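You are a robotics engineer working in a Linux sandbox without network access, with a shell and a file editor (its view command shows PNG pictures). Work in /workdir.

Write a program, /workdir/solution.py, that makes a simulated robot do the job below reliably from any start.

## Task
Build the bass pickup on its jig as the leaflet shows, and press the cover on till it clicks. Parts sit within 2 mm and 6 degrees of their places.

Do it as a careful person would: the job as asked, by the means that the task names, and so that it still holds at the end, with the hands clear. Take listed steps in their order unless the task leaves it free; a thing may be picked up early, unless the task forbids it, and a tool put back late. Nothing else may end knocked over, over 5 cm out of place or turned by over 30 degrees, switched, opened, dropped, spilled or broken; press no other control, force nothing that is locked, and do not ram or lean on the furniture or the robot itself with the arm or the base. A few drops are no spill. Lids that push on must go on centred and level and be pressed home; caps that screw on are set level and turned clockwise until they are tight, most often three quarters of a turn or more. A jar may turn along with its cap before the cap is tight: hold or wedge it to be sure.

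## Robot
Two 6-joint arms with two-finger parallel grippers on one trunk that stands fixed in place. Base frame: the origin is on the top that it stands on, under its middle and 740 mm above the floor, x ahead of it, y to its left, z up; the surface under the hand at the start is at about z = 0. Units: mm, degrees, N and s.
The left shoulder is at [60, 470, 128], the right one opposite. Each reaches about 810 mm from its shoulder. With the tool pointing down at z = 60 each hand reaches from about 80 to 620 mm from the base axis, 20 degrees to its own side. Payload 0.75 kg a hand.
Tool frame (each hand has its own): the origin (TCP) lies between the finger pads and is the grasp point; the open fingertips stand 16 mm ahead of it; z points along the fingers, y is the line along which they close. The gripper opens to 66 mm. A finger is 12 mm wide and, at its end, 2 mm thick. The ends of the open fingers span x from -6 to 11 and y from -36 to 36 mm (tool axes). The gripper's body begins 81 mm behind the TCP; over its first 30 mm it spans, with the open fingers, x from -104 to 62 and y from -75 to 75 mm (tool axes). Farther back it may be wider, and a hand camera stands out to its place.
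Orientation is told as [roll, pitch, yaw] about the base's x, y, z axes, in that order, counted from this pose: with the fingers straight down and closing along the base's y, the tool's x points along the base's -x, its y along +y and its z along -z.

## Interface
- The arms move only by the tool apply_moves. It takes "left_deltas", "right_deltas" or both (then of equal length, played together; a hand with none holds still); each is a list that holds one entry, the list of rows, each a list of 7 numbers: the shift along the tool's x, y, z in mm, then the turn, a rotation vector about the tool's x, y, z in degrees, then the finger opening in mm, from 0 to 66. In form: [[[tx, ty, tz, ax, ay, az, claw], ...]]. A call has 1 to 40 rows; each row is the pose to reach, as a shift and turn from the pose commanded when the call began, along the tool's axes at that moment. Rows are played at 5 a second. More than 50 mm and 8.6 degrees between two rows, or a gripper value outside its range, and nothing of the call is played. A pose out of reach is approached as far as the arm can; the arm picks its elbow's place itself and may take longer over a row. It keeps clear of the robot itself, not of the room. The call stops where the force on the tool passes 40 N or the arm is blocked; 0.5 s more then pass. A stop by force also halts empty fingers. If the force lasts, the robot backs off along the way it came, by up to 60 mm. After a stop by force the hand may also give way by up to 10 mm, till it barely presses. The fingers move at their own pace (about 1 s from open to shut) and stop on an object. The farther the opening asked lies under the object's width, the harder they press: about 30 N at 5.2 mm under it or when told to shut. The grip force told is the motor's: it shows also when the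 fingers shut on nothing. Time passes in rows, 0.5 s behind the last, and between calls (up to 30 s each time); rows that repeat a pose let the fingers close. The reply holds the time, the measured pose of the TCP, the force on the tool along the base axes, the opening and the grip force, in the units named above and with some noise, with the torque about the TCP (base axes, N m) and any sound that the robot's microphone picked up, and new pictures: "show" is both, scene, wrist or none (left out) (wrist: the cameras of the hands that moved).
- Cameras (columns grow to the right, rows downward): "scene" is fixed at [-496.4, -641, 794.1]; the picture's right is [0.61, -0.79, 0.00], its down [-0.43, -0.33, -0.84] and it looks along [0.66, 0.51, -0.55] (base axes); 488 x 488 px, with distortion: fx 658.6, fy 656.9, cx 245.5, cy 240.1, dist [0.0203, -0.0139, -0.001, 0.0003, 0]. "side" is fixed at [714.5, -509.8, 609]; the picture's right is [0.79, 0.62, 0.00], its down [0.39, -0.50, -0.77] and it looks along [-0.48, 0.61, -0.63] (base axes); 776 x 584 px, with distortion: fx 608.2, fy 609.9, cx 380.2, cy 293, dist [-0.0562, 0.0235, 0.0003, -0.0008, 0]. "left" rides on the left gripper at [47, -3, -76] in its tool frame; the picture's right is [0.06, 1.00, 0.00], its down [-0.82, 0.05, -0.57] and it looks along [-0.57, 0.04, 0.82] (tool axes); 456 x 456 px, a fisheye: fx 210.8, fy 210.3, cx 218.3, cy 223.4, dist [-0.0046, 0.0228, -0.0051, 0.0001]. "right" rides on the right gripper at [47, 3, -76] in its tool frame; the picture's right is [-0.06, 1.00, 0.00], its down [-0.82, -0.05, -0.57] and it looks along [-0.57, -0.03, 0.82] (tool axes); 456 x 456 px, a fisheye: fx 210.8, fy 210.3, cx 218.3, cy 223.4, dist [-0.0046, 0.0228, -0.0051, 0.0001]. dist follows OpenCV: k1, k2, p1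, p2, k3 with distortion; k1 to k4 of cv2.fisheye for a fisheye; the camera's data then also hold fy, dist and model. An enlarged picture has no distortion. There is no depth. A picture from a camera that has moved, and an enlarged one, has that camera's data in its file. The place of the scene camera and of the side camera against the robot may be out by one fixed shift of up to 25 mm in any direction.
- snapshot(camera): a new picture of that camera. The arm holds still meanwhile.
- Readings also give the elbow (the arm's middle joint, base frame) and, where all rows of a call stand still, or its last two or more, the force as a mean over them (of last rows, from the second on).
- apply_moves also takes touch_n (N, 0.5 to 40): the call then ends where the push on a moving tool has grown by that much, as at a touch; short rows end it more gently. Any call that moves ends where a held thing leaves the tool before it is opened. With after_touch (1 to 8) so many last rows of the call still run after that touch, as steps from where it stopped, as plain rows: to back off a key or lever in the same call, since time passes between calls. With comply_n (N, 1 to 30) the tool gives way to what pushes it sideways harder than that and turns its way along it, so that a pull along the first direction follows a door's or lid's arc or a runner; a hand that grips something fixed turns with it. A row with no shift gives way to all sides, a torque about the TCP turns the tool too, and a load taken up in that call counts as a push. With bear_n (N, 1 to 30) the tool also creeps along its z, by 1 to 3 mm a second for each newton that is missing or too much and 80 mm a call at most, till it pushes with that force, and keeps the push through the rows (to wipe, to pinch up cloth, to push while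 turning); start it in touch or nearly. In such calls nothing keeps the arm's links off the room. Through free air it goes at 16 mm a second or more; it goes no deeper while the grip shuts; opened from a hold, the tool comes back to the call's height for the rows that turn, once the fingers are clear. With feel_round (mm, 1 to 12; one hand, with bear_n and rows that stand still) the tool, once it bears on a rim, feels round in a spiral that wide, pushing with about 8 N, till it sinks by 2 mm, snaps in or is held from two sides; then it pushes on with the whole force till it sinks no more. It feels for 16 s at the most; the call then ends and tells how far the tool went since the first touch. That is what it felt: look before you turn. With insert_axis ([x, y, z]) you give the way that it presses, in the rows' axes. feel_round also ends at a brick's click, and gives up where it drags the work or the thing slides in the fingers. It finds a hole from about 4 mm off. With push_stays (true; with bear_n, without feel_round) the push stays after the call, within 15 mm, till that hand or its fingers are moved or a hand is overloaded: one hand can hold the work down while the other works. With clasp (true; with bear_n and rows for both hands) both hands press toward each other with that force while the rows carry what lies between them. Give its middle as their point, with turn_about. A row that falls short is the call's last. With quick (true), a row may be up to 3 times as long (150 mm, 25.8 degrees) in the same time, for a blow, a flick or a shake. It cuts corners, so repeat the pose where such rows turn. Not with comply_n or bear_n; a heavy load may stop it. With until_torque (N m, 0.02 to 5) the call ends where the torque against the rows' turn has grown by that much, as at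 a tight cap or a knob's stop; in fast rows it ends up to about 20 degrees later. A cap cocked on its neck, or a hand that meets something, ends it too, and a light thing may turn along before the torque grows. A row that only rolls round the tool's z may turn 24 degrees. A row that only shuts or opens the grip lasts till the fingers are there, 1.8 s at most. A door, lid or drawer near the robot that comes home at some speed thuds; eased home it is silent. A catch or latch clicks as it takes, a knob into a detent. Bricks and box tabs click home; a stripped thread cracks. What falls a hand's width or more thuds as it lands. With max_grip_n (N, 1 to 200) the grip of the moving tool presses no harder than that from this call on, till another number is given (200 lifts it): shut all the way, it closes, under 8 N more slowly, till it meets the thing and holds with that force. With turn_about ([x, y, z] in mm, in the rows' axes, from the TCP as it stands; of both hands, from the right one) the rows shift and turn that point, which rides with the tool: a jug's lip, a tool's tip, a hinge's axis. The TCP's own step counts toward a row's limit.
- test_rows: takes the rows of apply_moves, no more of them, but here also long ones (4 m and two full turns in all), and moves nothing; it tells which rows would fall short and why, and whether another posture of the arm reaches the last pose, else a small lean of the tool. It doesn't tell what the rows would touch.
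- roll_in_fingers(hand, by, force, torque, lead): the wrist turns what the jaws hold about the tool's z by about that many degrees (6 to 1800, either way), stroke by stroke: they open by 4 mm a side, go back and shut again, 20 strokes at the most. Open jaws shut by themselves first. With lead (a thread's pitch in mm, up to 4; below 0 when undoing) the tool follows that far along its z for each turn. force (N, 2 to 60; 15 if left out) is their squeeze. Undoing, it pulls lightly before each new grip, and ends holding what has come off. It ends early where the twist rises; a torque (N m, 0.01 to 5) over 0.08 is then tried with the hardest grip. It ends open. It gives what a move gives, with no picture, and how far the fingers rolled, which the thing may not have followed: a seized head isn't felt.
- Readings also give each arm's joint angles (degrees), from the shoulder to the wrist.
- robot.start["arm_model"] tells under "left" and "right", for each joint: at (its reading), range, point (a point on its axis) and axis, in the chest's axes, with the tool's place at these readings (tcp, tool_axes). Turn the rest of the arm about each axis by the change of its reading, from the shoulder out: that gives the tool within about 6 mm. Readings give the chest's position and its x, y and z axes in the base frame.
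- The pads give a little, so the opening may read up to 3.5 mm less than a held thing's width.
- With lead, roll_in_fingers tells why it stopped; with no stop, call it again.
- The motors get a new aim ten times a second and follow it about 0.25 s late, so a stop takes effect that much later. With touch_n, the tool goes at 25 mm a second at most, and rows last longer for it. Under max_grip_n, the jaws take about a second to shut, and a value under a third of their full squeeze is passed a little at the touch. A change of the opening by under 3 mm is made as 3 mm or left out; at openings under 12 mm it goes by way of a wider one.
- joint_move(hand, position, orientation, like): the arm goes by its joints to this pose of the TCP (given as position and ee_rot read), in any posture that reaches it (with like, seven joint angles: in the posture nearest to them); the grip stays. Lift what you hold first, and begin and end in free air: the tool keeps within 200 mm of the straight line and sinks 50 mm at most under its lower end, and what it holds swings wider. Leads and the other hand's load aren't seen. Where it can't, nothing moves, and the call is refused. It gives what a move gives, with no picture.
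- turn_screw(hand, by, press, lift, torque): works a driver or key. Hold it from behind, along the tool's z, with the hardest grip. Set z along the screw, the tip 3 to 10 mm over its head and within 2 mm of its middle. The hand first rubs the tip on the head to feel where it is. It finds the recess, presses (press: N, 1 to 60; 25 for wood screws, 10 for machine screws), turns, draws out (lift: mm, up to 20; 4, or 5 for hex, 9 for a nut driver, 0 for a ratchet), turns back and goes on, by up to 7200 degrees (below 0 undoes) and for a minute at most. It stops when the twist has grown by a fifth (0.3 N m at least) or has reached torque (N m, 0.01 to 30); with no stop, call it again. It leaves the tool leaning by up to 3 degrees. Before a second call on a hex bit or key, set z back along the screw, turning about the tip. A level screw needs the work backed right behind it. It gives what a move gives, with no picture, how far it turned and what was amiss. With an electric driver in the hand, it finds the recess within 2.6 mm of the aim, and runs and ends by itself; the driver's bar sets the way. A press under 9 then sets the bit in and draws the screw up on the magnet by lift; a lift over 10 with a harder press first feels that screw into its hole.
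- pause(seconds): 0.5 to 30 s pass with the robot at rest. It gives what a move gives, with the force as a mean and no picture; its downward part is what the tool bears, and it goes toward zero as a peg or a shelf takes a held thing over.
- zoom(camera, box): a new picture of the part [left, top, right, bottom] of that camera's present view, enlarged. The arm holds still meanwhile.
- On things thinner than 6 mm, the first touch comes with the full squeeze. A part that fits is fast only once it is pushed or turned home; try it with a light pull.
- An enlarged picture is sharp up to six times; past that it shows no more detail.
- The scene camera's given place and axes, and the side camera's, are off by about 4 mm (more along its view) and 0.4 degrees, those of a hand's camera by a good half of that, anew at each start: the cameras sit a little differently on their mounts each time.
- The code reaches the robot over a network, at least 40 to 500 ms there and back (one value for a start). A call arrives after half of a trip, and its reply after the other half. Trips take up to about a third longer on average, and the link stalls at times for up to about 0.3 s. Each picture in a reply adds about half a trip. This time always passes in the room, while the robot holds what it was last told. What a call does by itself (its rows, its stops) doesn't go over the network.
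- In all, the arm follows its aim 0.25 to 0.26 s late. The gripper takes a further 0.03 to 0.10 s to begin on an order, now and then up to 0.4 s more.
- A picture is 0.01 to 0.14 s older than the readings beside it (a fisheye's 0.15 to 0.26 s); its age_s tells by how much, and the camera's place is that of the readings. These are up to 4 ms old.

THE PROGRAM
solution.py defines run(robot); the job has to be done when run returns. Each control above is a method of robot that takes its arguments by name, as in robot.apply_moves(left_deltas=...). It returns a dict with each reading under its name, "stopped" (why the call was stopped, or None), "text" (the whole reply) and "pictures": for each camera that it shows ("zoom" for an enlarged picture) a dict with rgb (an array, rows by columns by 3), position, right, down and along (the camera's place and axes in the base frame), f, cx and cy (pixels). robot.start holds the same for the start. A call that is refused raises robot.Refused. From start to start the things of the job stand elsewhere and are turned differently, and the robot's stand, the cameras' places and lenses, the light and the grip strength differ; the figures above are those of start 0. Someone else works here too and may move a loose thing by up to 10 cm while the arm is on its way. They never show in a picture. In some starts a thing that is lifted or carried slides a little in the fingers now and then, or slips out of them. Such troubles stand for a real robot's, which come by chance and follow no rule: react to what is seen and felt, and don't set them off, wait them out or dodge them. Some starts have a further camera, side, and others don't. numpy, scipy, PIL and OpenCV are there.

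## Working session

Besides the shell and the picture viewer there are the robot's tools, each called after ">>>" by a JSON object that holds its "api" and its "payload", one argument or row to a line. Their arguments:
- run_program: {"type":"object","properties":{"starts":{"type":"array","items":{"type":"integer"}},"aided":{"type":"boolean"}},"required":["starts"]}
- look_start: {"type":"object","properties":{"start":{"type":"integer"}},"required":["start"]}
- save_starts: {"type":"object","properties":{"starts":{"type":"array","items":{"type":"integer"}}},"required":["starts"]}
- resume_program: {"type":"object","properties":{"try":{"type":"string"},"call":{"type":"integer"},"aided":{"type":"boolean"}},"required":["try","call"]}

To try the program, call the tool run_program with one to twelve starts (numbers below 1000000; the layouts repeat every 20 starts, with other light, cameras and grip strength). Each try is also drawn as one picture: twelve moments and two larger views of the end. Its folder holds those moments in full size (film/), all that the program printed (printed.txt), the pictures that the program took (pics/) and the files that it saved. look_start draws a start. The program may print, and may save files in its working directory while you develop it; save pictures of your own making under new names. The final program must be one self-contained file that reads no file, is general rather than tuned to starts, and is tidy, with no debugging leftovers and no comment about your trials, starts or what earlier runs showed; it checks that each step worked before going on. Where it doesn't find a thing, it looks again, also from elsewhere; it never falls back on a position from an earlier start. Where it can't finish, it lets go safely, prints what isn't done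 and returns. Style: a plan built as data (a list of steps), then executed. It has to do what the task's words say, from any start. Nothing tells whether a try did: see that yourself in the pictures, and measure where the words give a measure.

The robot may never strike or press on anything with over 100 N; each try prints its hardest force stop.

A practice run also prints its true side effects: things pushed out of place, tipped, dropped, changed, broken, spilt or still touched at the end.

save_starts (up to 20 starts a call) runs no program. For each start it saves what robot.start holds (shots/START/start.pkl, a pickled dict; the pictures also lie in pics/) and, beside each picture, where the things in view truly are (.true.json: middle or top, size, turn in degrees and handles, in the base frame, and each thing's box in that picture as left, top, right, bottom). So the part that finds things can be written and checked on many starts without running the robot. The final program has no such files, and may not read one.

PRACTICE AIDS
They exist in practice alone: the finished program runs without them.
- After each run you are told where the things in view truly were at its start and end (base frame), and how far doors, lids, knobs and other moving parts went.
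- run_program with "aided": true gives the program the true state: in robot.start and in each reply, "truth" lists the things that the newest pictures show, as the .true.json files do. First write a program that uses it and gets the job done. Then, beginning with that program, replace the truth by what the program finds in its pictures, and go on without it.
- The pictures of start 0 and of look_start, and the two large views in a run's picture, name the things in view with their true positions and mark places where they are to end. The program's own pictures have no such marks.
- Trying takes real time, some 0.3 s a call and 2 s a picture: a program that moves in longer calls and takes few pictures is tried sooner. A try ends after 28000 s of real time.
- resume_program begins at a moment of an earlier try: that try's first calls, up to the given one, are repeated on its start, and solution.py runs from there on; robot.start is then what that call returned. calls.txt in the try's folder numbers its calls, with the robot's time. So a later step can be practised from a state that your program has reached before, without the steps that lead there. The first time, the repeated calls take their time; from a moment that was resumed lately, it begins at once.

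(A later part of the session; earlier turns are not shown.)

```bash
cd /workdir && cat src/d_arm.py src/e_finding.py src/f_bench.py
```

```text
# ---------------------------------------------------------------- the arms

JOINTS = [0, 1, 3, 4, 5, 6]                               # the readings that belong to real joints
SLACK = np.array([.33, .74, .38, .12, .08, .15]) * DEG    # how far friction holds each joint back
DROOP = np.array([0, -1.55, -.5, 0, 0, 0]) * DEG / 500     # aim less reading for each mm of leverage
DOWN = pose(np.diag([-1., 1., -1.]))                      # the tool with its fingers straight down
TIP = np.array([3.7, 0, 16])                              # the middle between the fingertips
OPEN = 66.


def tool_pose(tip, yaw, lean=0.):
    """The tool with its fingertips at a point, leaning about the line along which they close."""
    return shift(*tip) @ turn(z=yaw) @ turn(y=lean) @ DOWN @ shift(*-TIP)


class Chain:
    """The kinematics of one arm, from the model that the robot gives."""

    def __init__(self, start, hand):
        model = start['arm_model'][hand]
        chest = pose(np.array(start['chest axes']).T, start['chest position'])
        self.home = np.array(model['at'])[JOINTS] * DEG
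        self.limits = np.array(model['range'])[JOINTS] * DEG
        self.points = apply(chest, np.array(model['point'])[JOINTS])
        self.axes = unit(np.array(model['axis'])[JOINTS] @ chest[:3, :3].T)
        tool_axes = Rotation.from_matrix(np.array(model['tool_axes']).T).as_matrix()
        self.tool = chest @ pose(tool_axes, model['tcp'])
        self.shoulder, elbow, wrist = self.points[[1, 2, 4]]
        self.wrist = apply(inv(self.tool), wrist)
        self.span = np.linalg.norm(elbow - self.shoulder) + np.linalg.norm(wrist - elbow)

    def links(self, angles):
        """The tool's pose, and a point on the axis and the axis of each joint."""
        rotation, offset, points, axes = np.eye(3), np.zeros(3), [], []
        for point, axis, angle in zip(self.points, self.axes, angles - self.home):
            points.append(rotation @ point + offset)
            axes.append(rotation @ axis)
            rotation = rotation @ rot(axis * angle)
            offset = points[-1] - rotation @ point
        return pose(rotation, offset) @ self.tool, np.array(points), np.array(axes)

    def forward(self, angles):
        return self.links(angles)[0]

    def inverse(self, target, angles):
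        """The joint angles near the given ones that reach a pose, or None."""
        for _ in range(30):
            tool, points, axes = self.links(angles)
            miss = delta(tool, target).reshape(2, 3) @ tool[:3, :3].T * [[1], [DEG]]
            jacobian = np.vstack([np.cross(axes, tool[:3, 3] - points).T, axes.T])
            step = np.linalg.lstsq(jacobian, miss.ravel(), rcond=None)[0]
            angles = angles + step / max(1, np.abs(step).max() / .4)
            if np.abs(step).max() < 1e-5:
                return angles
        return None

    def posture(self, target):
        """The joint angles that reach a pose with the elbow up and the forearm unturned, or None."""
        wrist = apply(target, self.wrist)
        if np.linalg.norm(wrist - self.shoulder) > self.span - 3:
            return None
        seed = np.array([0, 15, 70, 0, 85, 0]) * DEG
        bearing = [np.arctan2(*(point - self.shoulder)[1::-1]) for point in (wrist, self.points[4])]
        seed[0] = self.home[0] + (bearing[0] - bearing[1]) * self.axes[0, 2]
        across = self.forward(seed)[:3, :3].T @ target[:3, 1]
        seed[5] = np.arctan2(-across[0], across[1]) * np.sign(self.axes[5] @ self.tool[:3, 2])
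        angles = self.inverse(target, seed)
        if angles is not None:
            angles[5] = (angles[5] + np.pi) % (2 * np.pi) - np.pi
        return angles


class Arm:
    """One arm with its gripper and camera.  Poses are true ones, as far as calibration goes."""

    def __init__(self, robot, hand):
        self.robot, self.hand = robot, hand
        self.side = 1 if hand == 'left' else -1
        self.chain = Chain(robot.start, hand)
        self.offsets = np.zeros(6)                       # true joint angles less the read ones
        self.bias = np.array([0, .4, -.35, 0, 0, 0]) * DEG  # aim less reading, apart from friction and weight
        self.opening = OPEN
        self.load = None                                 # the Thing in the fingers
        self.read(robot.start)
        self.aim = self.angles
        self.lens = View(robot.start['pictures'][hand])
        self.told_mount = self.mount = inv(self.chain.forward(self.angles)) @ self.lens.pose

    @property
    def tool(self):
        return self.chain.forward(self.angles + self.offsets)

    @property
    def tip(self):
        return apply(self.tool, TIP)

    def read(self, reply):
        axes = Rotation.from_euler('xyz', reply[self.hand + '_ee_rot'], degrees=True).as_matrix()
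        self.told = pose(axes, reply[self.hand + '_position']) @ DOWN
        rough = np.array(reply[self.hand + '_joint angles'])[JOINTS] * DEG
        exact = self.chain.inverse(self.told, rough)
        self.angles = rough if exact is None else exact
        self.width = reply[self.hand + '_gripper_width']
        self.force = np.array(reply[self.hand + '_force'])
        self.reply = reply

    def solve(self, target):
        """The motor angles for a true pose."""
        angles = self.chain.posture(target)
        if angles is None:
            raise Setback(f'the {self.hand} arm cannot reach far enough')
        return angles - self.offsets

    def sag(self, angles):
        """How far the aim has to lie from the angles for the arm to rest at them."""
        tool, points, axes = self.chain.links(angles)
        return self.bias + DROOP * np.cross(axes, points - apply(tool, (0, 0, -110)))[:, 2]

    def way(self, begin, end, pace):
        """Joint angles from one set to another, at most pace mm and a few degrees of the tool apart."""
        path = [self.chain.forward(angles) for angles in np.linspace(begin, end, 7)]
        steps = np.array([delta(a, b) for a, b in zip(path, path[1:])])
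        longest = np.linalg.norm(steps.reshape(6, 2, 3), axis=2).max(0) * 6
        return list(np.linspace(begin, end, int(max(longest[0] / pace, longest[1] / 6.5)) + 2)[1:])

    def play(self, aims, **options):
        """Sends joint aims as rows; gives the reason if the robot stopped on the way."""
        aims = self.way(self.aim, aims[0], 40.)[:-1] + list(aims)
        for first in range(0, len(aims), 40):
            batch = aims[first:first + 40]
            origin = self.chain.forward(self.aim)
            rows = [[*map(float, delta(origin, self.chain.forward(aim))), float(self.opening)]
                    for aim in batch]
            self.read(self.robot.apply_moves(**{self.hand + '_deltas': [rows]}, **options))
            self.aim = batch[-1]
            if self.reply['stopped']:
                self.aim = self.angles
                return self.reply['stopped']
        return None

    def jump(self, target):
        """Goes to a pose through free air by an absolute order, so that the aim is known again."""
        aim = self.solve(target)
        aim = aim + self.sag(aim)
        goal = self.chain.forward(aim)
        orientation = Rotation.from_matrix((goal @ DOWN)[:3, :3]).as_euler('xyz', degrees=True)
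        self.read(self.robot.joint_move(
            hand=self.hand, position=goal[:3, 3].tolist(), orientation=orientation.tolist(),
            like=np.insert(aim / DEG, 2, 0).tolist()))
        self.aim = aim

    def move(self, *targets, pace=30., free=True, **options):
        """Goes through poses at about pace mm a row, with an allowance for each joint's friction."""
        stations = [self.angles] + [self.solve(target) for target in targets]
        aims = []
        for begin, end in zip(stations, stations[1:]):
            path = self.way(begin, end, pace)
            if end is stations[-1]:
                path[-1:] = [end - (end - begin) * share / len(path) for share in (.5, .2, .05, 0)]
            lead = SLACK * np.clip((end - begin) / (.12 * DEG), -1, 1)
            aims += [angles + self.sag(angles) + lead for angles in path]
        stopped = self.play(aims, **options)
        dbg2('move', self.hand, free, begin, end, self.angles, self.aim, self.bias)  #DBG
        if stopped and free:
            raise Setback(f'the {self.hand} arm was stopped: {stopped}')
        if free:
            sure = np.maximum(np.clip(np.abs(end - begin) / (.6 * DEG), .2, 1), [0, 0, 0, .5, .5, .5])
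            self.bias = self.bias + .35 * sure * (end - self.angles)
        return stopped

    def settle(self, target, across=1., upward=1., tries=5, pace=10.):
        """Goes to a pose and corrects until the readings put the fingertips there."""
        for _ in range(tries):
            self.move(target, pace=pace)
            miss = self.tip - apply(target, TIP)
            if np.hypot(*miss[:2]) < across and abs(miss[2]) < upward:
                return True
        return False

    def circle(self, centre, radius):
        """Rubs once round a pose, in the level plane, and back to it."""
        angle = np.arange(14) * 30 * DEG
        path = [self.solve(shift(radius * np.cos(a), radius * np.sin(a)) @ centre) for a in angle]
        path = np.array([self.angles, *path, *[self.solve(centre)] * 2])
        leads = SLACK * np.clip(np.diff(path, axis=0) / (.02 * DEG), -1, 1)
        return self.play([angles + self.sag(angles) + lead for angles, lead in zip(path[1:], leads)])

    def grip(self, opening, rows=4):
        self.opening = opening
        self.play([self.aim] * rows)

    def view(self, picture):
        """A View whose camera is where calibration puts it."""
        view = View(picture)
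        angles = self.chain.inverse(view.pose @ inv(self.told_mount), self.angles)
        if angles is not None:
            self.angles = angles
        view.arm, view.angles, view.tool = self.hand, self.angles, self.tool
        view.pose = view.tool @ self.mount
        view.blockers = [(finger_shape(self.width), inv(self.mount))]
        return view

    def glance(self):
        return self.view(self.robot.snapshot(camera=self.hand)['pictures'][self.hand])

    def look(self, points, margin=8.):
        """An enlarged picture that takes in these points."""
        local = apply(inv(self.tool @ self.mount), np.atleast_2d(points))
        flat = np.clip(local[:, :2] / np.maximum(local[:, 2:], 1), -1.3, 1.3)
        middle = (flat.min(0) + flat.max(0)) / 2
        return self.enlarge(middle, np.ptp(flat, axis=0).max() / 2 + margin / local[:, 2].mean())

    def enlarge(self, middle, half):
        """An enlarged picture of a square on the plane one unit ahead of the camera."""
        corners = self.lens.project(np.c_[middle + half * np.array(QUADRANTS), np.ones(4)])
        box = np.sort(corners, axis=0)[1:3].ravel().clip(0, self.lens.size[0] - 1)
        return self.view(self.robot.zoom(camera=self.hand, box=box.tolist())['pictures']['zoom'])

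    def find_mount(self, poses):
        """Learns how the camera really sits from where it sees the open fingers."""
        views, told = [], [self.told_mount]
        for target in poses:
            self.move(target, show='wrist')
            views.append(View(self.reply['pictures'][self.hand]))
            told.append(inv(self.told) @ views[-1].pose)
        self.told_mount = told[0] @ twist(np.mean([delta(told[0], mount) for mount in told], axis=0))
        for view in views:
            view.pose = self.told_mount
        fingers, along = finger_shape(self.width), self.told_mount[:3, 2]
        starts = [at for view, depth in itertools.product(views, (-5, 0, 5))
                  for at in hunt(view, fingers, shift(*along * depth), 6, count=1)]
        at, quality = best_fit(views, fingers, starts, (5, 5, 5, .1, .1, .1), reaches=(2, 1.5, 1, .5))
        dbg('mount', self.hand, quality, at[:3, 3])  #DBG
        self.mount = inv(at) @ self.told_mount
        return quality > .5
# ---------------------------------------------------------------- finding things from afar

LEAFLET_WIDTH, LEAFLET_DEPTH, LEAFLET_HEIGHT = 420., 193., 265.


def leaflet_distance(at, points):
    """How far points lie outside the leaflet's stand; its frame is at its front foot, x backwards."""
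    x, y, z = apply(inv(at), points).T
    slope = np.hypot(LEAFLET_DEPTH, LEAFLET_HEIGHT)
    return np.max([(z * LEAFLET_DEPTH - x * LEAFLET_HEIGHT) / slope, np.abs(y) - LEAFLET_WIDTH / 2,
                   z - LEAFLET_HEIGHT], axis=0)


def spot_jig(view):
    """The jig's pose in a wide picture from an arm that may not be calibrated yet, or None."""
    corner = view.pose[:2, 3] - 350
    image, valid = top_view(view, view.rgb, 16, (corner, corner + 700), .5)
    red, green, blue = np.log(image.astype(np.float32) + 10).transpose(2, 0, 1)
    mask = ((blue - red > .45) & (blue - green > .2) & valid).astype(np.uint8)
    outlines, _ = cv2.findContours(mask, cv2.RETR_EXTERNAL, cv2.CHAIN_APPROX_SIMPLE)
    starts = []
    for blob in sorted(outlines, key=cv2.contourArea)[-4:]:
        middle, sides, angle = cv2.minAreaRect(blob)
        if 35 < max(sides) < 130 and min(sides) > 25:
            for extra in (0, 90):
                guess = shift(*corner + 2 * np.array(middle)) @ turn(z=angle + extra)
                starts += hunt(view, JIG.shape, guess, 30, turns=(-5, 0, 5), count=2)
    at, quality = best_fit([view], JIG.shape, starts, (30, 30, 30, 5, 5, 10),
                           reaches=(12, 9, 6, 4, 3, 2, 1.5))
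    return at if quality > .55 else None


def stamp(points, values, scale):
    """A square kernel with these values at these points around its middle."""
    half = int(np.linalg.norm(points, axis=1).max() * scale) + 2
    kernel = np.zeros((2 * half + 1,) * 2, np.complex64)
    low, share = np.divmod(points * scale + half, 1)
    for step in itertools.product((0, 1), repeat=2):
        columns, rows = (low.astype(int) + step).T
        np.add.at(kernel, (rows, columns), values * np.where(step, share, 1 - share).prod(1))
    return kernel


def find_leaflet(views):
    """The pose of the leaflet's stand, by the line at which white paper begins on the mat."""
    region, paper, seen = ((250, -400), (750, 450)), 0, 0
    for view in views:
        image, valid = top_view(view, view.rgb, 0, region, .25)
        if valid.sum() > 500:
            red, green, blue = np.log(image + 10.).transpose(2, 0, 1)
            mat = valid & (green - red > np.percentile((green - red)[valid], 75) - .05)
            paper = paper + (valid & (green - red < np.median((green - red)[mat]) - .15)
                             & (blue > np.median(blue[mat])))
            seen = seen + valid
    share = np.float32(paper / np.maximum(seen, 1))
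    points = np.mgrid[-18:20:4, -258:260:4].reshape(2, -1).T
    values = np.where((points[:, 0] > 0) & (np.abs(points[:, 1]) < LEAFLET_WIDTH / 2), 1., -1.)
    found = []
    for yaw in np.arange(-30, 31, 1.5):
        kernel = stamp(points @ turn(z=yaw)[:2, :2].T, values / (values > 0).sum(), .25).real
        _, merit, _, place = cv2.minMaxLoc(cv2.filter2D(share, -1, kernel, borderType=cv2.BORDER_CONSTANT))
        found.append((merit, shift(*np.array(place) * 4 + region[0]) @ turn(z=yaw)))
    merit, at = max(found, key=lambda item: item[0])
    dbg('leaflet', merit, at[:2, 3], heading(at))  #DBG
    return at if merit > .3 else None
# ---------------------------------------------------------------- the bench: what lies where

@dataclass(eq=False)
class Thing:
    """A thing on the bench.  Once built in, its place is kept relative to its host."""
    kind: Kind
    place: np.ndarray
    host: 'Thing' = None

    @property
    def pose(self):
        return self.place if self.host is None else self.host.pose @ self.place

    @pose.setter
    def pose(self, value):
        self.place = value if self.host is None else inv(self.host.pose) @ value

    @property
    def middle(self):
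        return apply(self.pose, (0, 0, self.kind.size[2] / 2))

    def corners(self):
        a, b, height = self.kind.size
        return apply(self.pose, list(itertools.product((-a / 2, a / 2), (-b / 2, b / 2), (0, height))))

    def distance(self, points):
        """How far the points lie outside the thing."""
        local, half = apply(inv(self.pose), points), np.array(self.kind.size) / 2
        rough = (np.abs(local - half * UP) - half).max(1)
        return rough if rough.min() > 30 else self.kind.shape.distance(local)


def raised(at, height):
    return shift(z=height) @ at


def finger_points(opening):
    """Points on the outline of the fingers' ends, in the tool frame."""
    points = []
    for back in (0, 3, 6, 10, 15, 21, 28, 36):
        xs = np.linspace(-1.2 - .37 * back, 8.6 + .21 * back, 4)
        for x, y, side in itertools.product(xs, (.1 * back, 1.4 + .39 * back), (1, -1)):
            points.append((x, side * (opening / 2 + y), 16 - back))
    return np.array(points)


def body_points():
    """Points on the roots of the fingers, the rail, the cameras and the wrist, in the tool frame."""
    boxes = (((-35, 22), (-55, 55), (-80, -42)), ((-45, 25), (-77, 77), (-108, -82)),
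             ((35, 56), (-12, 12), (-97, -76)), ((-122, -65), (-26, 26), (-140, -93)),
             ((-45, 45), (-45, 45), (-240, -110)))
    return np.array([point for box in boxes
                     for point in itertools.product(*[np.linspace(*side, np.ptp(side) // 30 + 2) for side in box])])


BODY = body_points()


class Bench:
    """The two arms and what is known of the things before them."""

    def __init__(self, robot):
        self.robot = robot
        self.arms = [Arm(robot, hand) for hand in ('left', 'right')]
        self.things = []
        self.jig = None
        self.leaflet = None
        self.glances = []

    def count(self, kind):
        return sum(thing.kind is kind for thing in self.things)

    def loose(self, kind):
        return [thing for thing in self.things if thing.kind is kind and thing.host is None]

    def others(self, thing, within=120.):
        """The shapes near a thing that may hide parts of it."""
        held = [arm.load for arm in self.arms]
        return [(other.kind.shape, other.pose) for other in self.things
                if other is not thing and other not in held and other.kind not in (BLOCK, BOARD)
                and np.linalg.norm(other.middle - thing.middle) < within]

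    def room(self, points, skip=()):
        """The least distance of the points from the table, the leaflet and the known things."""
        gaps = [points[:, 2].min()]
        if self.leaflet is not None:
            gaps.append(leaflet_distance(self.leaflet, points).min() - 6)
        low = points[points[:, 2] < 100]
        if len(low):
            gaps += [thing.distance(low).min() for thing in self.things if thing not in skip]
        return min(gaps)

    def body_room(self, tool):
        """The least distance of the hand's body from the trunk and from all else."""
        points = apply(tool, BODY)
        return min(np.hypot(*points[:, :2].T).min() - 40, self.room(points))

    def strain(self, arm, tool):
        """What speaks against a pose of the tool: 0 if nothing does, 100 or more if it is not to be had."""
        angles = arm.chain.posture(tool)
        if angles is None:
            return 1000.
        stretch = np.linalg.norm(apply(tool, arm.chain.wrist) - arm.chain.shoulder) / arm.chain.span
        to_limit = np.minimum(angles - arm.chain.limits[:, 0], arm.chain.limits[:, 1] - angles).min() / DEG
        return (np.interp(stretch, (.88, .95, .975, .99), (0, 4, 20, 100))
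                + np.interp(to_limit, (3, 8, 20), (100, 10, 0))
                + np.interp(angles[4] / DEG, (10, 20, 35), (100, 10, 0))
                + np.interp(self.body_room(tool), (3, 10, 25), (100, 10, 0)))

    def swept_room(self, arm, poses):
        """The least room that the hand and its load have on the way through these poses."""
        ends = finger_points(OPEN if arm.load is None else arm.width)
        if arm.load is not None:
            ends = np.vstack([ends, apply(arm.held, arm.load.kind.shape.points[::10])])
        stations, least = [arm.solve(at) for at in poses], 99.
        for begin, end in zip(stations, stations[1:]):
            for angles in arm.way(begin, end, 20.):
                tool = arm.chain.forward(angles + arm.offsets)
                points = apply(tool, ends)
                least = min(least, self.body_room(tool), self.room(points, [arm.load]), points[:, 2].min() - 30)
        return least

    def travel(self, arm, target):
        """Goes to a pose on a way that keeps clear of everything on the bench."""
        for other in self.arms:
            if other is not arm and np.linalg.norm(delta(other.tool, self.rest_pose(other))[:3]) > 60:
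                self.park(other)
        self.cross(arm, target)

    def cross(self, arm, target):
        here = arm.tool
        if np.linalg.norm(delta(here, target).reshape(2, 3) / [[40], [10]]) < 1:
            return arm.move(target, pace=15)
        ways = []
        for back, height in itertools.product((0, 60, 120, 180), (70, 95, 130)):
            over = [self.lifted(arm, at, height) for at in (here, target)]
            if back:
                over[1:1] = [self.lifted(arm, shift(x=-back * (at[0, 3] > 110 + back)) @ at, height) for at in over]
            if all(arm.chain.posture(at) is not None for at in over):
                ways.append((self.swept_room(arm, over), over))
                if ways[-1][0] > 17:
                    break
        room, over = max(ways, key=lambda way: way[0], default=(0, None))
        dbg('cross', arm.hand, room, back, height) if room < 17 or back else 0  #DBG
        if room < 5:
            raise Setback(f'the {arm.hand} arm has no free way')
        return arm.move(*over, target)

    @staticmethod
    def lifted(arm, tool, height=95.):
        """A pose with its fingertips at least this high, drawn in if the arm is too short for it."""
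        tool = raised(tool, max(height - apply(tool, TIP)[2], 0))
        reach = apply(tool, arm.chain.wrist) - arm.chain.shoulder
        excess = max(np.linalg.norm(reach) - .975 * arm.chain.span, 0)
        return shift(*-unit(reach[:2]) * excess * 1.1) @ tool

    @staticmethod
    def rest_pose(arm):
        return tool_pose((270, 430 * arm.side, 170), -20 * arm.side)

    def park(self, arm):
        self.cross(arm, self.rest_pose(arm))

    def easiest(self, arm, tools):
        """The pose among these that suits the arm best, and its strain."""
        strains = [self.strain(arm, tool) for tool in tools]
        return tools[int(np.argmin(strains))], min(strains)
```

```bash
cd /workdir && cat src/g_calibration.py src/h_survey.py 
```

```text
# ---------------------------------------------------------------- calibration

LOOKOUTS = ((300, 60), (250, 160), (330, -30), (220, 0))
# Views of the jig: the hand's turn from the arm's own bearing, its lean and the camera's distance.
CALIBRATION_VIEWS = ((0, -25, 190), (-65, -10, 165), (65, -10, 165), (0, -10, 240),
                     (130, 15, 165), (-130, 15, 165), (180, 25, 200))


def bearing(arm, point):
    return np.arctan2(*(point[:2] - arm.chain.shoulder[:2])[::-1]) / DEG


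def viewpoint(bench, arm, point, yaw, lean, distance):
    """A pose from which the camera sees a point above the fingertips, drawn in if need be."""
    tool = tool_pose((0, 0, 0), yaw, lean)
    camera = tool @ arm.mount
    sight = unit(camera[:3, 2] - .5 * camera[:3, 1])
    return bench.lifted(arm, shift(*point - sight * distance - camera[:3, 3]) @ tool)


def search_jig(bench, arm):
    """Looks for the jig from one place after another."""
    known = [] if bench.jig is None else [bench.jig.pose[:2, 3]]
    for place in known + list(LOOKOUTS):
        point = np.r_[place, 0]
        bench.travel(arm, viewpoint(bench, arm, point, bearing(arm, point), -15, 290))
        bench.glances.append(arm.glance())
        at = spot_jig(bench.glances[-1])
        if at is not None:
            return at
    raise Setback('the jig is nowhere to be seen')


def sight_jig(bench, arm):
    """Pairs of the arm's angles and the jig's pose in the camera's frame, from several sides."""
    at, sightings = search_jig(bench, arm), []
    for yaw, lean, distance in CALIBRATION_VIEWS:
        middle = np.r_[at[:2, 3], 16]
        tool = viewpoint(bench, arm, middle, bearing(arm, middle) + yaw, lean, distance)
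        if bench.strain(arm, tool) > 50:
            continue
        bench.travel(arm, tool)
        bench.glances.append(arm.glance())
        seen = spot_jig(bench.glances[-1])
        if seen is not None:
            view = arm.look(Thing(JIG, seen).corners(), 0)
            at, quality = fit([view], JIG.shape, seen, (10, 10, 10, 3, 3, 3))
            if quality > .6:
                sightings.append((arm, view.angles, inv(view.pose) @ at))
    return sightings


def calibrate(bench):
    """Finds the joints' offsets that make all views of the jig agree on one jig lying flat."""
    sightings = []
    for arm in bench.arms:
        sightings += sight_jig(bench, arm)
        bench.park(arm)
    if min(sum(arm is seer for seer, _, _ in sightings) for arm in bench.arms) < 3:
        raise Setback('the jig was seen from too few sides')

    def seen_jigs(offsets):
        own = dict(zip(bench.arms, offsets))
        return [arm.chain.forward(angles + own[arm][:6] * DEG) @ turn(*own[arm][6:]) @ arm.mount @ seen
                for arm, angles, seen in sightings]

    def misses(x):
        jig = first @ twist([*x[18:20], 0, 0, 0, x[20]])
        return np.array([delta(jig, facing(seen, jig)) for seen in seen_jigs(x[:18].reshape(2, 9))])

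    def residuals(x):
        return np.r_[(misses(x) / [.4, .4, .4, .2, .2, .2]).ravel(),
                     (x[:18].reshape(2, 9) / np.repeat([2, .2], [6, 3])).ravel()]

    first = level(seen_jigs(np.zeros((2, 9)))[0])
    x = least_squares(residuals, np.zeros(21)).x
    x = least_squares(residuals, x, loss='soft_l1').x
    dbg('cal', x[:9], x[9:18], 'rms', np.sqrt((misses(x) ** 2).mean(0)), len(sightings))  #DBG
    if np.abs(misses(x)[:, :3]).max() > 3:
        raise Setback('the views of the jig disagree')
    for arm, offsets in zip(bench.arms, x[:18].reshape(2, 9)):
        arm.offsets, arm.mount = offsets[:6] * DEG, turn(*offsets[6:]) @ arm.mount
        for view in bench.glances:
            if view.arm == arm.hand:
                view.pose = arm.chain.forward(view.angles + arm.offsets) @ arm.mount
    bench.jig = Thing(JIG, first @ twist([*x[18:20], 0, 0, 0, x[20]]))
    bench.things = [bench.jig]


def facing(at, like):
    """The pose of a thing whose ends are alike, turned to face the same way as another."""
    return at if at[:3, 0] @ like[:3, 0] >= 0 else at @ turn(z=180)


def get_ready(bench):
    """Takes both hands aside and lets each camera find its own fingers."""
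    for arm in bench.arms:
        arm.jump(bench.rest_pose(arm))
    for arm in bench.arms:
        poses = [bench.rest_pose(arm) @ turn(z=yaw) for yaw in (35, -35, 0)]
        if not (arm.find_mount(poses) or arm.find_mount([raised(at, -80) for at in poses])):
            raise Setback(f'the {arm.hand} camera does not see its fingers')
# ---------------------------------------------------------------- surveying the bench

def zigzag(xs, ys):
    return [(x, y) for k, y in enumerate(ys) for x in xs[::(-1) ** k]]


SURVEY = zigzag((150, 250, 350, 430), (290, 180, 70)) + zigzag((110, 210, 310, 410), (-80, -195, -310))


def overviews(bench, places, turned=0.):
    """Enlarged pictures from straight above these places."""
    views = []
    for x, y in places:
        options = []
        for arm, yaw, height in itertools.product(bench.arms, (0, -35, 35, -70, 70, 180), (200, 240)):
            tool = tool_pose((0, 0, 0), yaw + turned)
            tool = shift(*(x, y, height) - (tool @ arm.mount)[:3, 3]) @ tool
            cost = bench.strain(arm, tool) + abs(yaw) / 10 + height / 5 + 15 * (arm.side * y < 0)
            options.append((cost, arm, tool))
        cost, arm, tool = min(options, key=lambda item: item[0])
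        if cost < 120:
            bench.travel(arm, tool)
            views.append(arm.enlarge(np.array([0, -.88]), .75))
    return views


@dataclass(frozen=True, eq=False)
class Lie:
    """One way in which a kind of thing may lie, and what it then looks like from above."""
    kind: Kind
    rest: np.ndarray   # its pose when it lies so at the origin
    step: int          # the steps, in degrees, in which it is looked for
    lifts: tuple       # how far over what lies under its middle its underside may be
    spots: list        # places on its top that, like their mirror images, have this colour:
    tint: tuple        # the logarithms of red and of blue over green, and how far they may be off
    shade: tuple       # the least and the most green


def on_side(kind, **axis):
    return shift(z=kind.size[1] / 2) @ turn(**axis) @ shift(z=-kind.size[2] / 2)


FLAT, GREY, WOOD = np.eye(4), (0, 0, .17), (.22, -.28, .25)
LIES = (Lie(BLOCK, FLAT, 4, (0,), [(80, 68, 14)], WOOD, (30, 255)),
        Lie(BOARD, FLAT, 4, (0,), [(80, 64, 8)], WOOD, (30, 255)),
        Lie(PLATE, FLAT, 3, (0, 8), [(26, 17, 2)], (.17, -.75, .33), (50, 255)),
        Lie(COVER, FLAT, 4, (0, 8), [(19, 0, 22)], (.04, -.2, .2), (110, 255)),
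        Lie(COIL, FLAT, 4, (-6, 0, 8), [(19, 6, 13)], GREY, (15, 170)),
        Lie(COIL, on_side(COIL, x=90), 4, (0,), [(22, 1.5, 21)], (.6, -.6, .45), (15, 255)),
        Lie(BAR, FLAT, 4, (0, 8), [(22, 2, 6)], GREY, (10, 150)),
        Lie(BAR, on_side(BAR, x=90), 4, (0,), [(22, .5, 12)], GREY, (10, 150)),
        Lie(POLE, FLAT, 180, (-8, 0), [(1.3, 1.3, 23)], GREY, (45, 255)),
        Lie(POLE, on_side(POLE, y=90), 10, (0,), [(7, .8, 9.5), (3, 2.6, 8.7)], GREY, (45, 255)))


def looks_right(views, lie, at):
    """The share of the pictures in which a thing has its colour there, and its surroundings another."""
    spots = np.vstack([np.multiply(lie.spots, (*signs, 1)) for signs in QUADRANTS])
    extent = np.abs(Thing(lie.kind, lie.rest).corners()).max(0)
    around = np.c_[outline(*extent[:2] + 5, 5, 2), np.full(12, extent[2] / 2)]
    votes = []
    for view in views:
        placed = [apply(inv(view.pose) @ at @ inv(lie.rest), points) for points in (spots, around)]
        placed = [points[view.shows(points)] for points in placed]
        if min(map(len, placed)):
            inside, outside = (sample(view.rgb, view.project(points)[None])[0] for points in placed)
            logs = np.log(inside + 10.)
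            tinted = np.linalg.norm(logs[:, ::2] - logs[:, 1:2] - lie.tint[:2], axis=1) < lie.tint[2]
            lit = (inside[:, 1] >= lie.shade[0]) & (inside[:, 1] <= lie.shade[1])
            contrast = np.log(outside + 10.) - np.median(logs[tinted & lit] if (tinted & lit).any() else logs, axis=0)
            alike = (np.ptp(contrast, axis=1) < .13) & (np.abs(contrast[:, 1]) < .3)
            votes.append(min(len(lie.spots) * np.mean(tinted & lit), 1) * np.clip(1.4 - 3 * alike.mean(), 0, 1))
    return np.sum(votes) / max(len(votes), 1.5)


class Sweep:
    """The edges that several pictures agree on, on level planes at one height after another."""

    def __init__(self, views):
        nadirs = np.array([view.pose[:2, 3] for view in views])
        self.corner = np.floor(nadirs.min(0) - 170)
        self.size = [fft.next_fast_len(int(side)) for side in np.ptp(nadirs, axis=0)[::-1] + 342]
        self.views, self.spectra = views, {}

    def spectrum(self, height):
        if height not in self.spectra:
            total, count = np.zeros(self.size, np.complex64), np.zeros(self.size, np.float32)
            for view in self.views:
                column, row = (view.pose[:2, 3] - 170 - self.corner).astype(int)
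                low = self.corner + (column, row)
                image, valid = top_view(view, view.image, height, (low, low + 340), 1)
                window = np.s_[row:row + 340, column:column + 340]
                total[window] += edge_field(image, .8).view(np.complex64)[..., 0] * valid
                count[window] += valid
            self.spectra[height] = fft.fft2(total / np.maximum(count + .3, 2.3))
        return self.spectra[height]

    def floor(self, things):
        """The height of what a thing would lie on, for each pixel."""
        heights = np.zeros(self.size, np.uint8)
        tops = [apply(thing.pose, top) for thing in things for top in thing.kind.shape.tops
                if np.ptp(top, axis=0).max() > 30 and tilt(thing.pose) < 4]
        for top in sorted(tops, key=lambda ring: ring[:, 2].mean()):
            cv2.fillConvexPoly(heights, np.int32(np.round(top[:, :2] - self.corner)), round(top[:, 2].mean()))
        return heights

    def candidates(self, lie, things):
        """The poses in which a thing that lies so suits the edges best, with their merits."""
        shape = lie.kind.shape
        slants = (0, -65, -40, 40, 65) if lie.kind is POLE and tilt(lie.rest) > 45 else (0,)
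        i = np.unique(np.hstack([shape.seen_from(apply(inv(lie.rest) @ turn(x=slant), 1e4 * UP)) for slant in slants]))
        points = apply(lie.rest, shape.points[i])
        run = shape.directions[i] @ lie.rest[:2, :3].T @ (1, 1j)
        usual = np.median(points[:, 2])
        weights = shape.weights[i] * (np.abs(points[:, 2] - usual) < 5) * (np.abs(run) > .5)
        floor, feet = self.floor(things), {}
        for height, lift in itertools.product(np.unique(floor).tolist(), lie.lifts):
            if lift >= 0 or height == BLOCK.size[2]:
                feet[height + lift] = feet.get(height + lift, False) | (floor == height)
        best, yaws, heights = np.zeros((3, *self.size), np.float32)
        for yaw in range(0, 180, lie.step):
            kernel = stamp(points[:, :2] @ turn(z=yaw)[:2, :2].T,
                           -run ** 2 * np.exp(2j * yaw * DEG) * weights / weights.sum(), 1)
            wanted, half = fft.fft2(kernel, self.size).conj(), len(kernel) // 2
            for foot, allowed in feet.items():
                merit = fft.ifft2(self.spectrum(2 * round((foot + usual) / 2)) * wanted).real
                merit = np.roll(merit, (half, half), (0, 1))
                better = allowed & (merit > best)
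                best[better], yaws[better], heights[better] = merit[better], yaw, foot
        peaks = np.argwhere((best >= cv2.dilate(best, np.ones((9, 9)))) & (best > .13))
        return [(best[peak], shift(*self.corner + peak[::-1], heights[peak]) @ turn(z=yaws[peak]) @ lie.rest)
                for peak in sorted(map(tuple, peaks), key=lambda peak: -best[peak])[:250]]


def in_the_clear(bench, thing):
    """Whether a thing could be there without lying inside the leaflet's stand or a known thing."""
    half = np.array(thing.kind.size) / 2
    core = apply(thing.pose, np.linspace(-1, 1, 9)[:, None] * half * np.where(half == half.max(), .85, 0) + half * UP)
    if bench.leaflet is not None and leaflet_distance(bench.leaflet, core.mean(0)[None])[0] < 8:
        return False
    if thing.kind is POLE:
        return all(other.distance(np.vstack([core[4:], core[4:] + 6 * UP])).min() > (4 if other.kind is POLE else 1.5) for other in bench.things)
    return all(other.distance(core).min() > 1.5 for other in bench.things)


def recognise(bench, views, wanted):
    """Adds what the pictures show to the things on the bench, till it has so many of each kind."""
    sweeps = [Sweep(own) for own in ([view for view in views if view.arm == arm.hand] for arm in bench.arms) if own]
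    for kind, count in wanted.items():
        if bench.count(kind) >= count:
            continue
        supports = [thing for thing in bench.things if thing.host or thing.kind in (JIG, BLOCK, BOARD)]
        found = []
        for sweep, lie in itertools.product(sweeps, [lie for lie in LIES if lie.kind is kind]):
            clear = (item for item in sweep.candidates(lie, supports) if in_the_clear(bench, Thing(kind, item[1])))
            found += [(merit * looks_right(sweep.views, lie, at), sweep.views, lie, at)
                      for merit, at in itertools.islice(clear, 8 + 4 * count)]
        for score, own, lie, at in sorted(found, key=lambda item: -item[0]):
            thing = Thing(kind, at)
            if score > .12 and in_the_clear(bench, thing):
                dbg('found', kind.name, score, thing.middle, tilt(at), bench.count(kind) < count, *[at] * hasattr(bench, 'test'))  #DBG
                if bench.count(kind) < count:
                    if kind is not POLE:
                        lean = .1 if kind in (BLOCK, BOARD) else 3
                        thing.pose, _ = fit(own, kind.shape, at, (4, 4, lean, lean / 3, lean, 3), (4, 3, 2, 1.5),
                                            frame=at @ inv(lie.rest))
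                    bench.things.append(thing)
```

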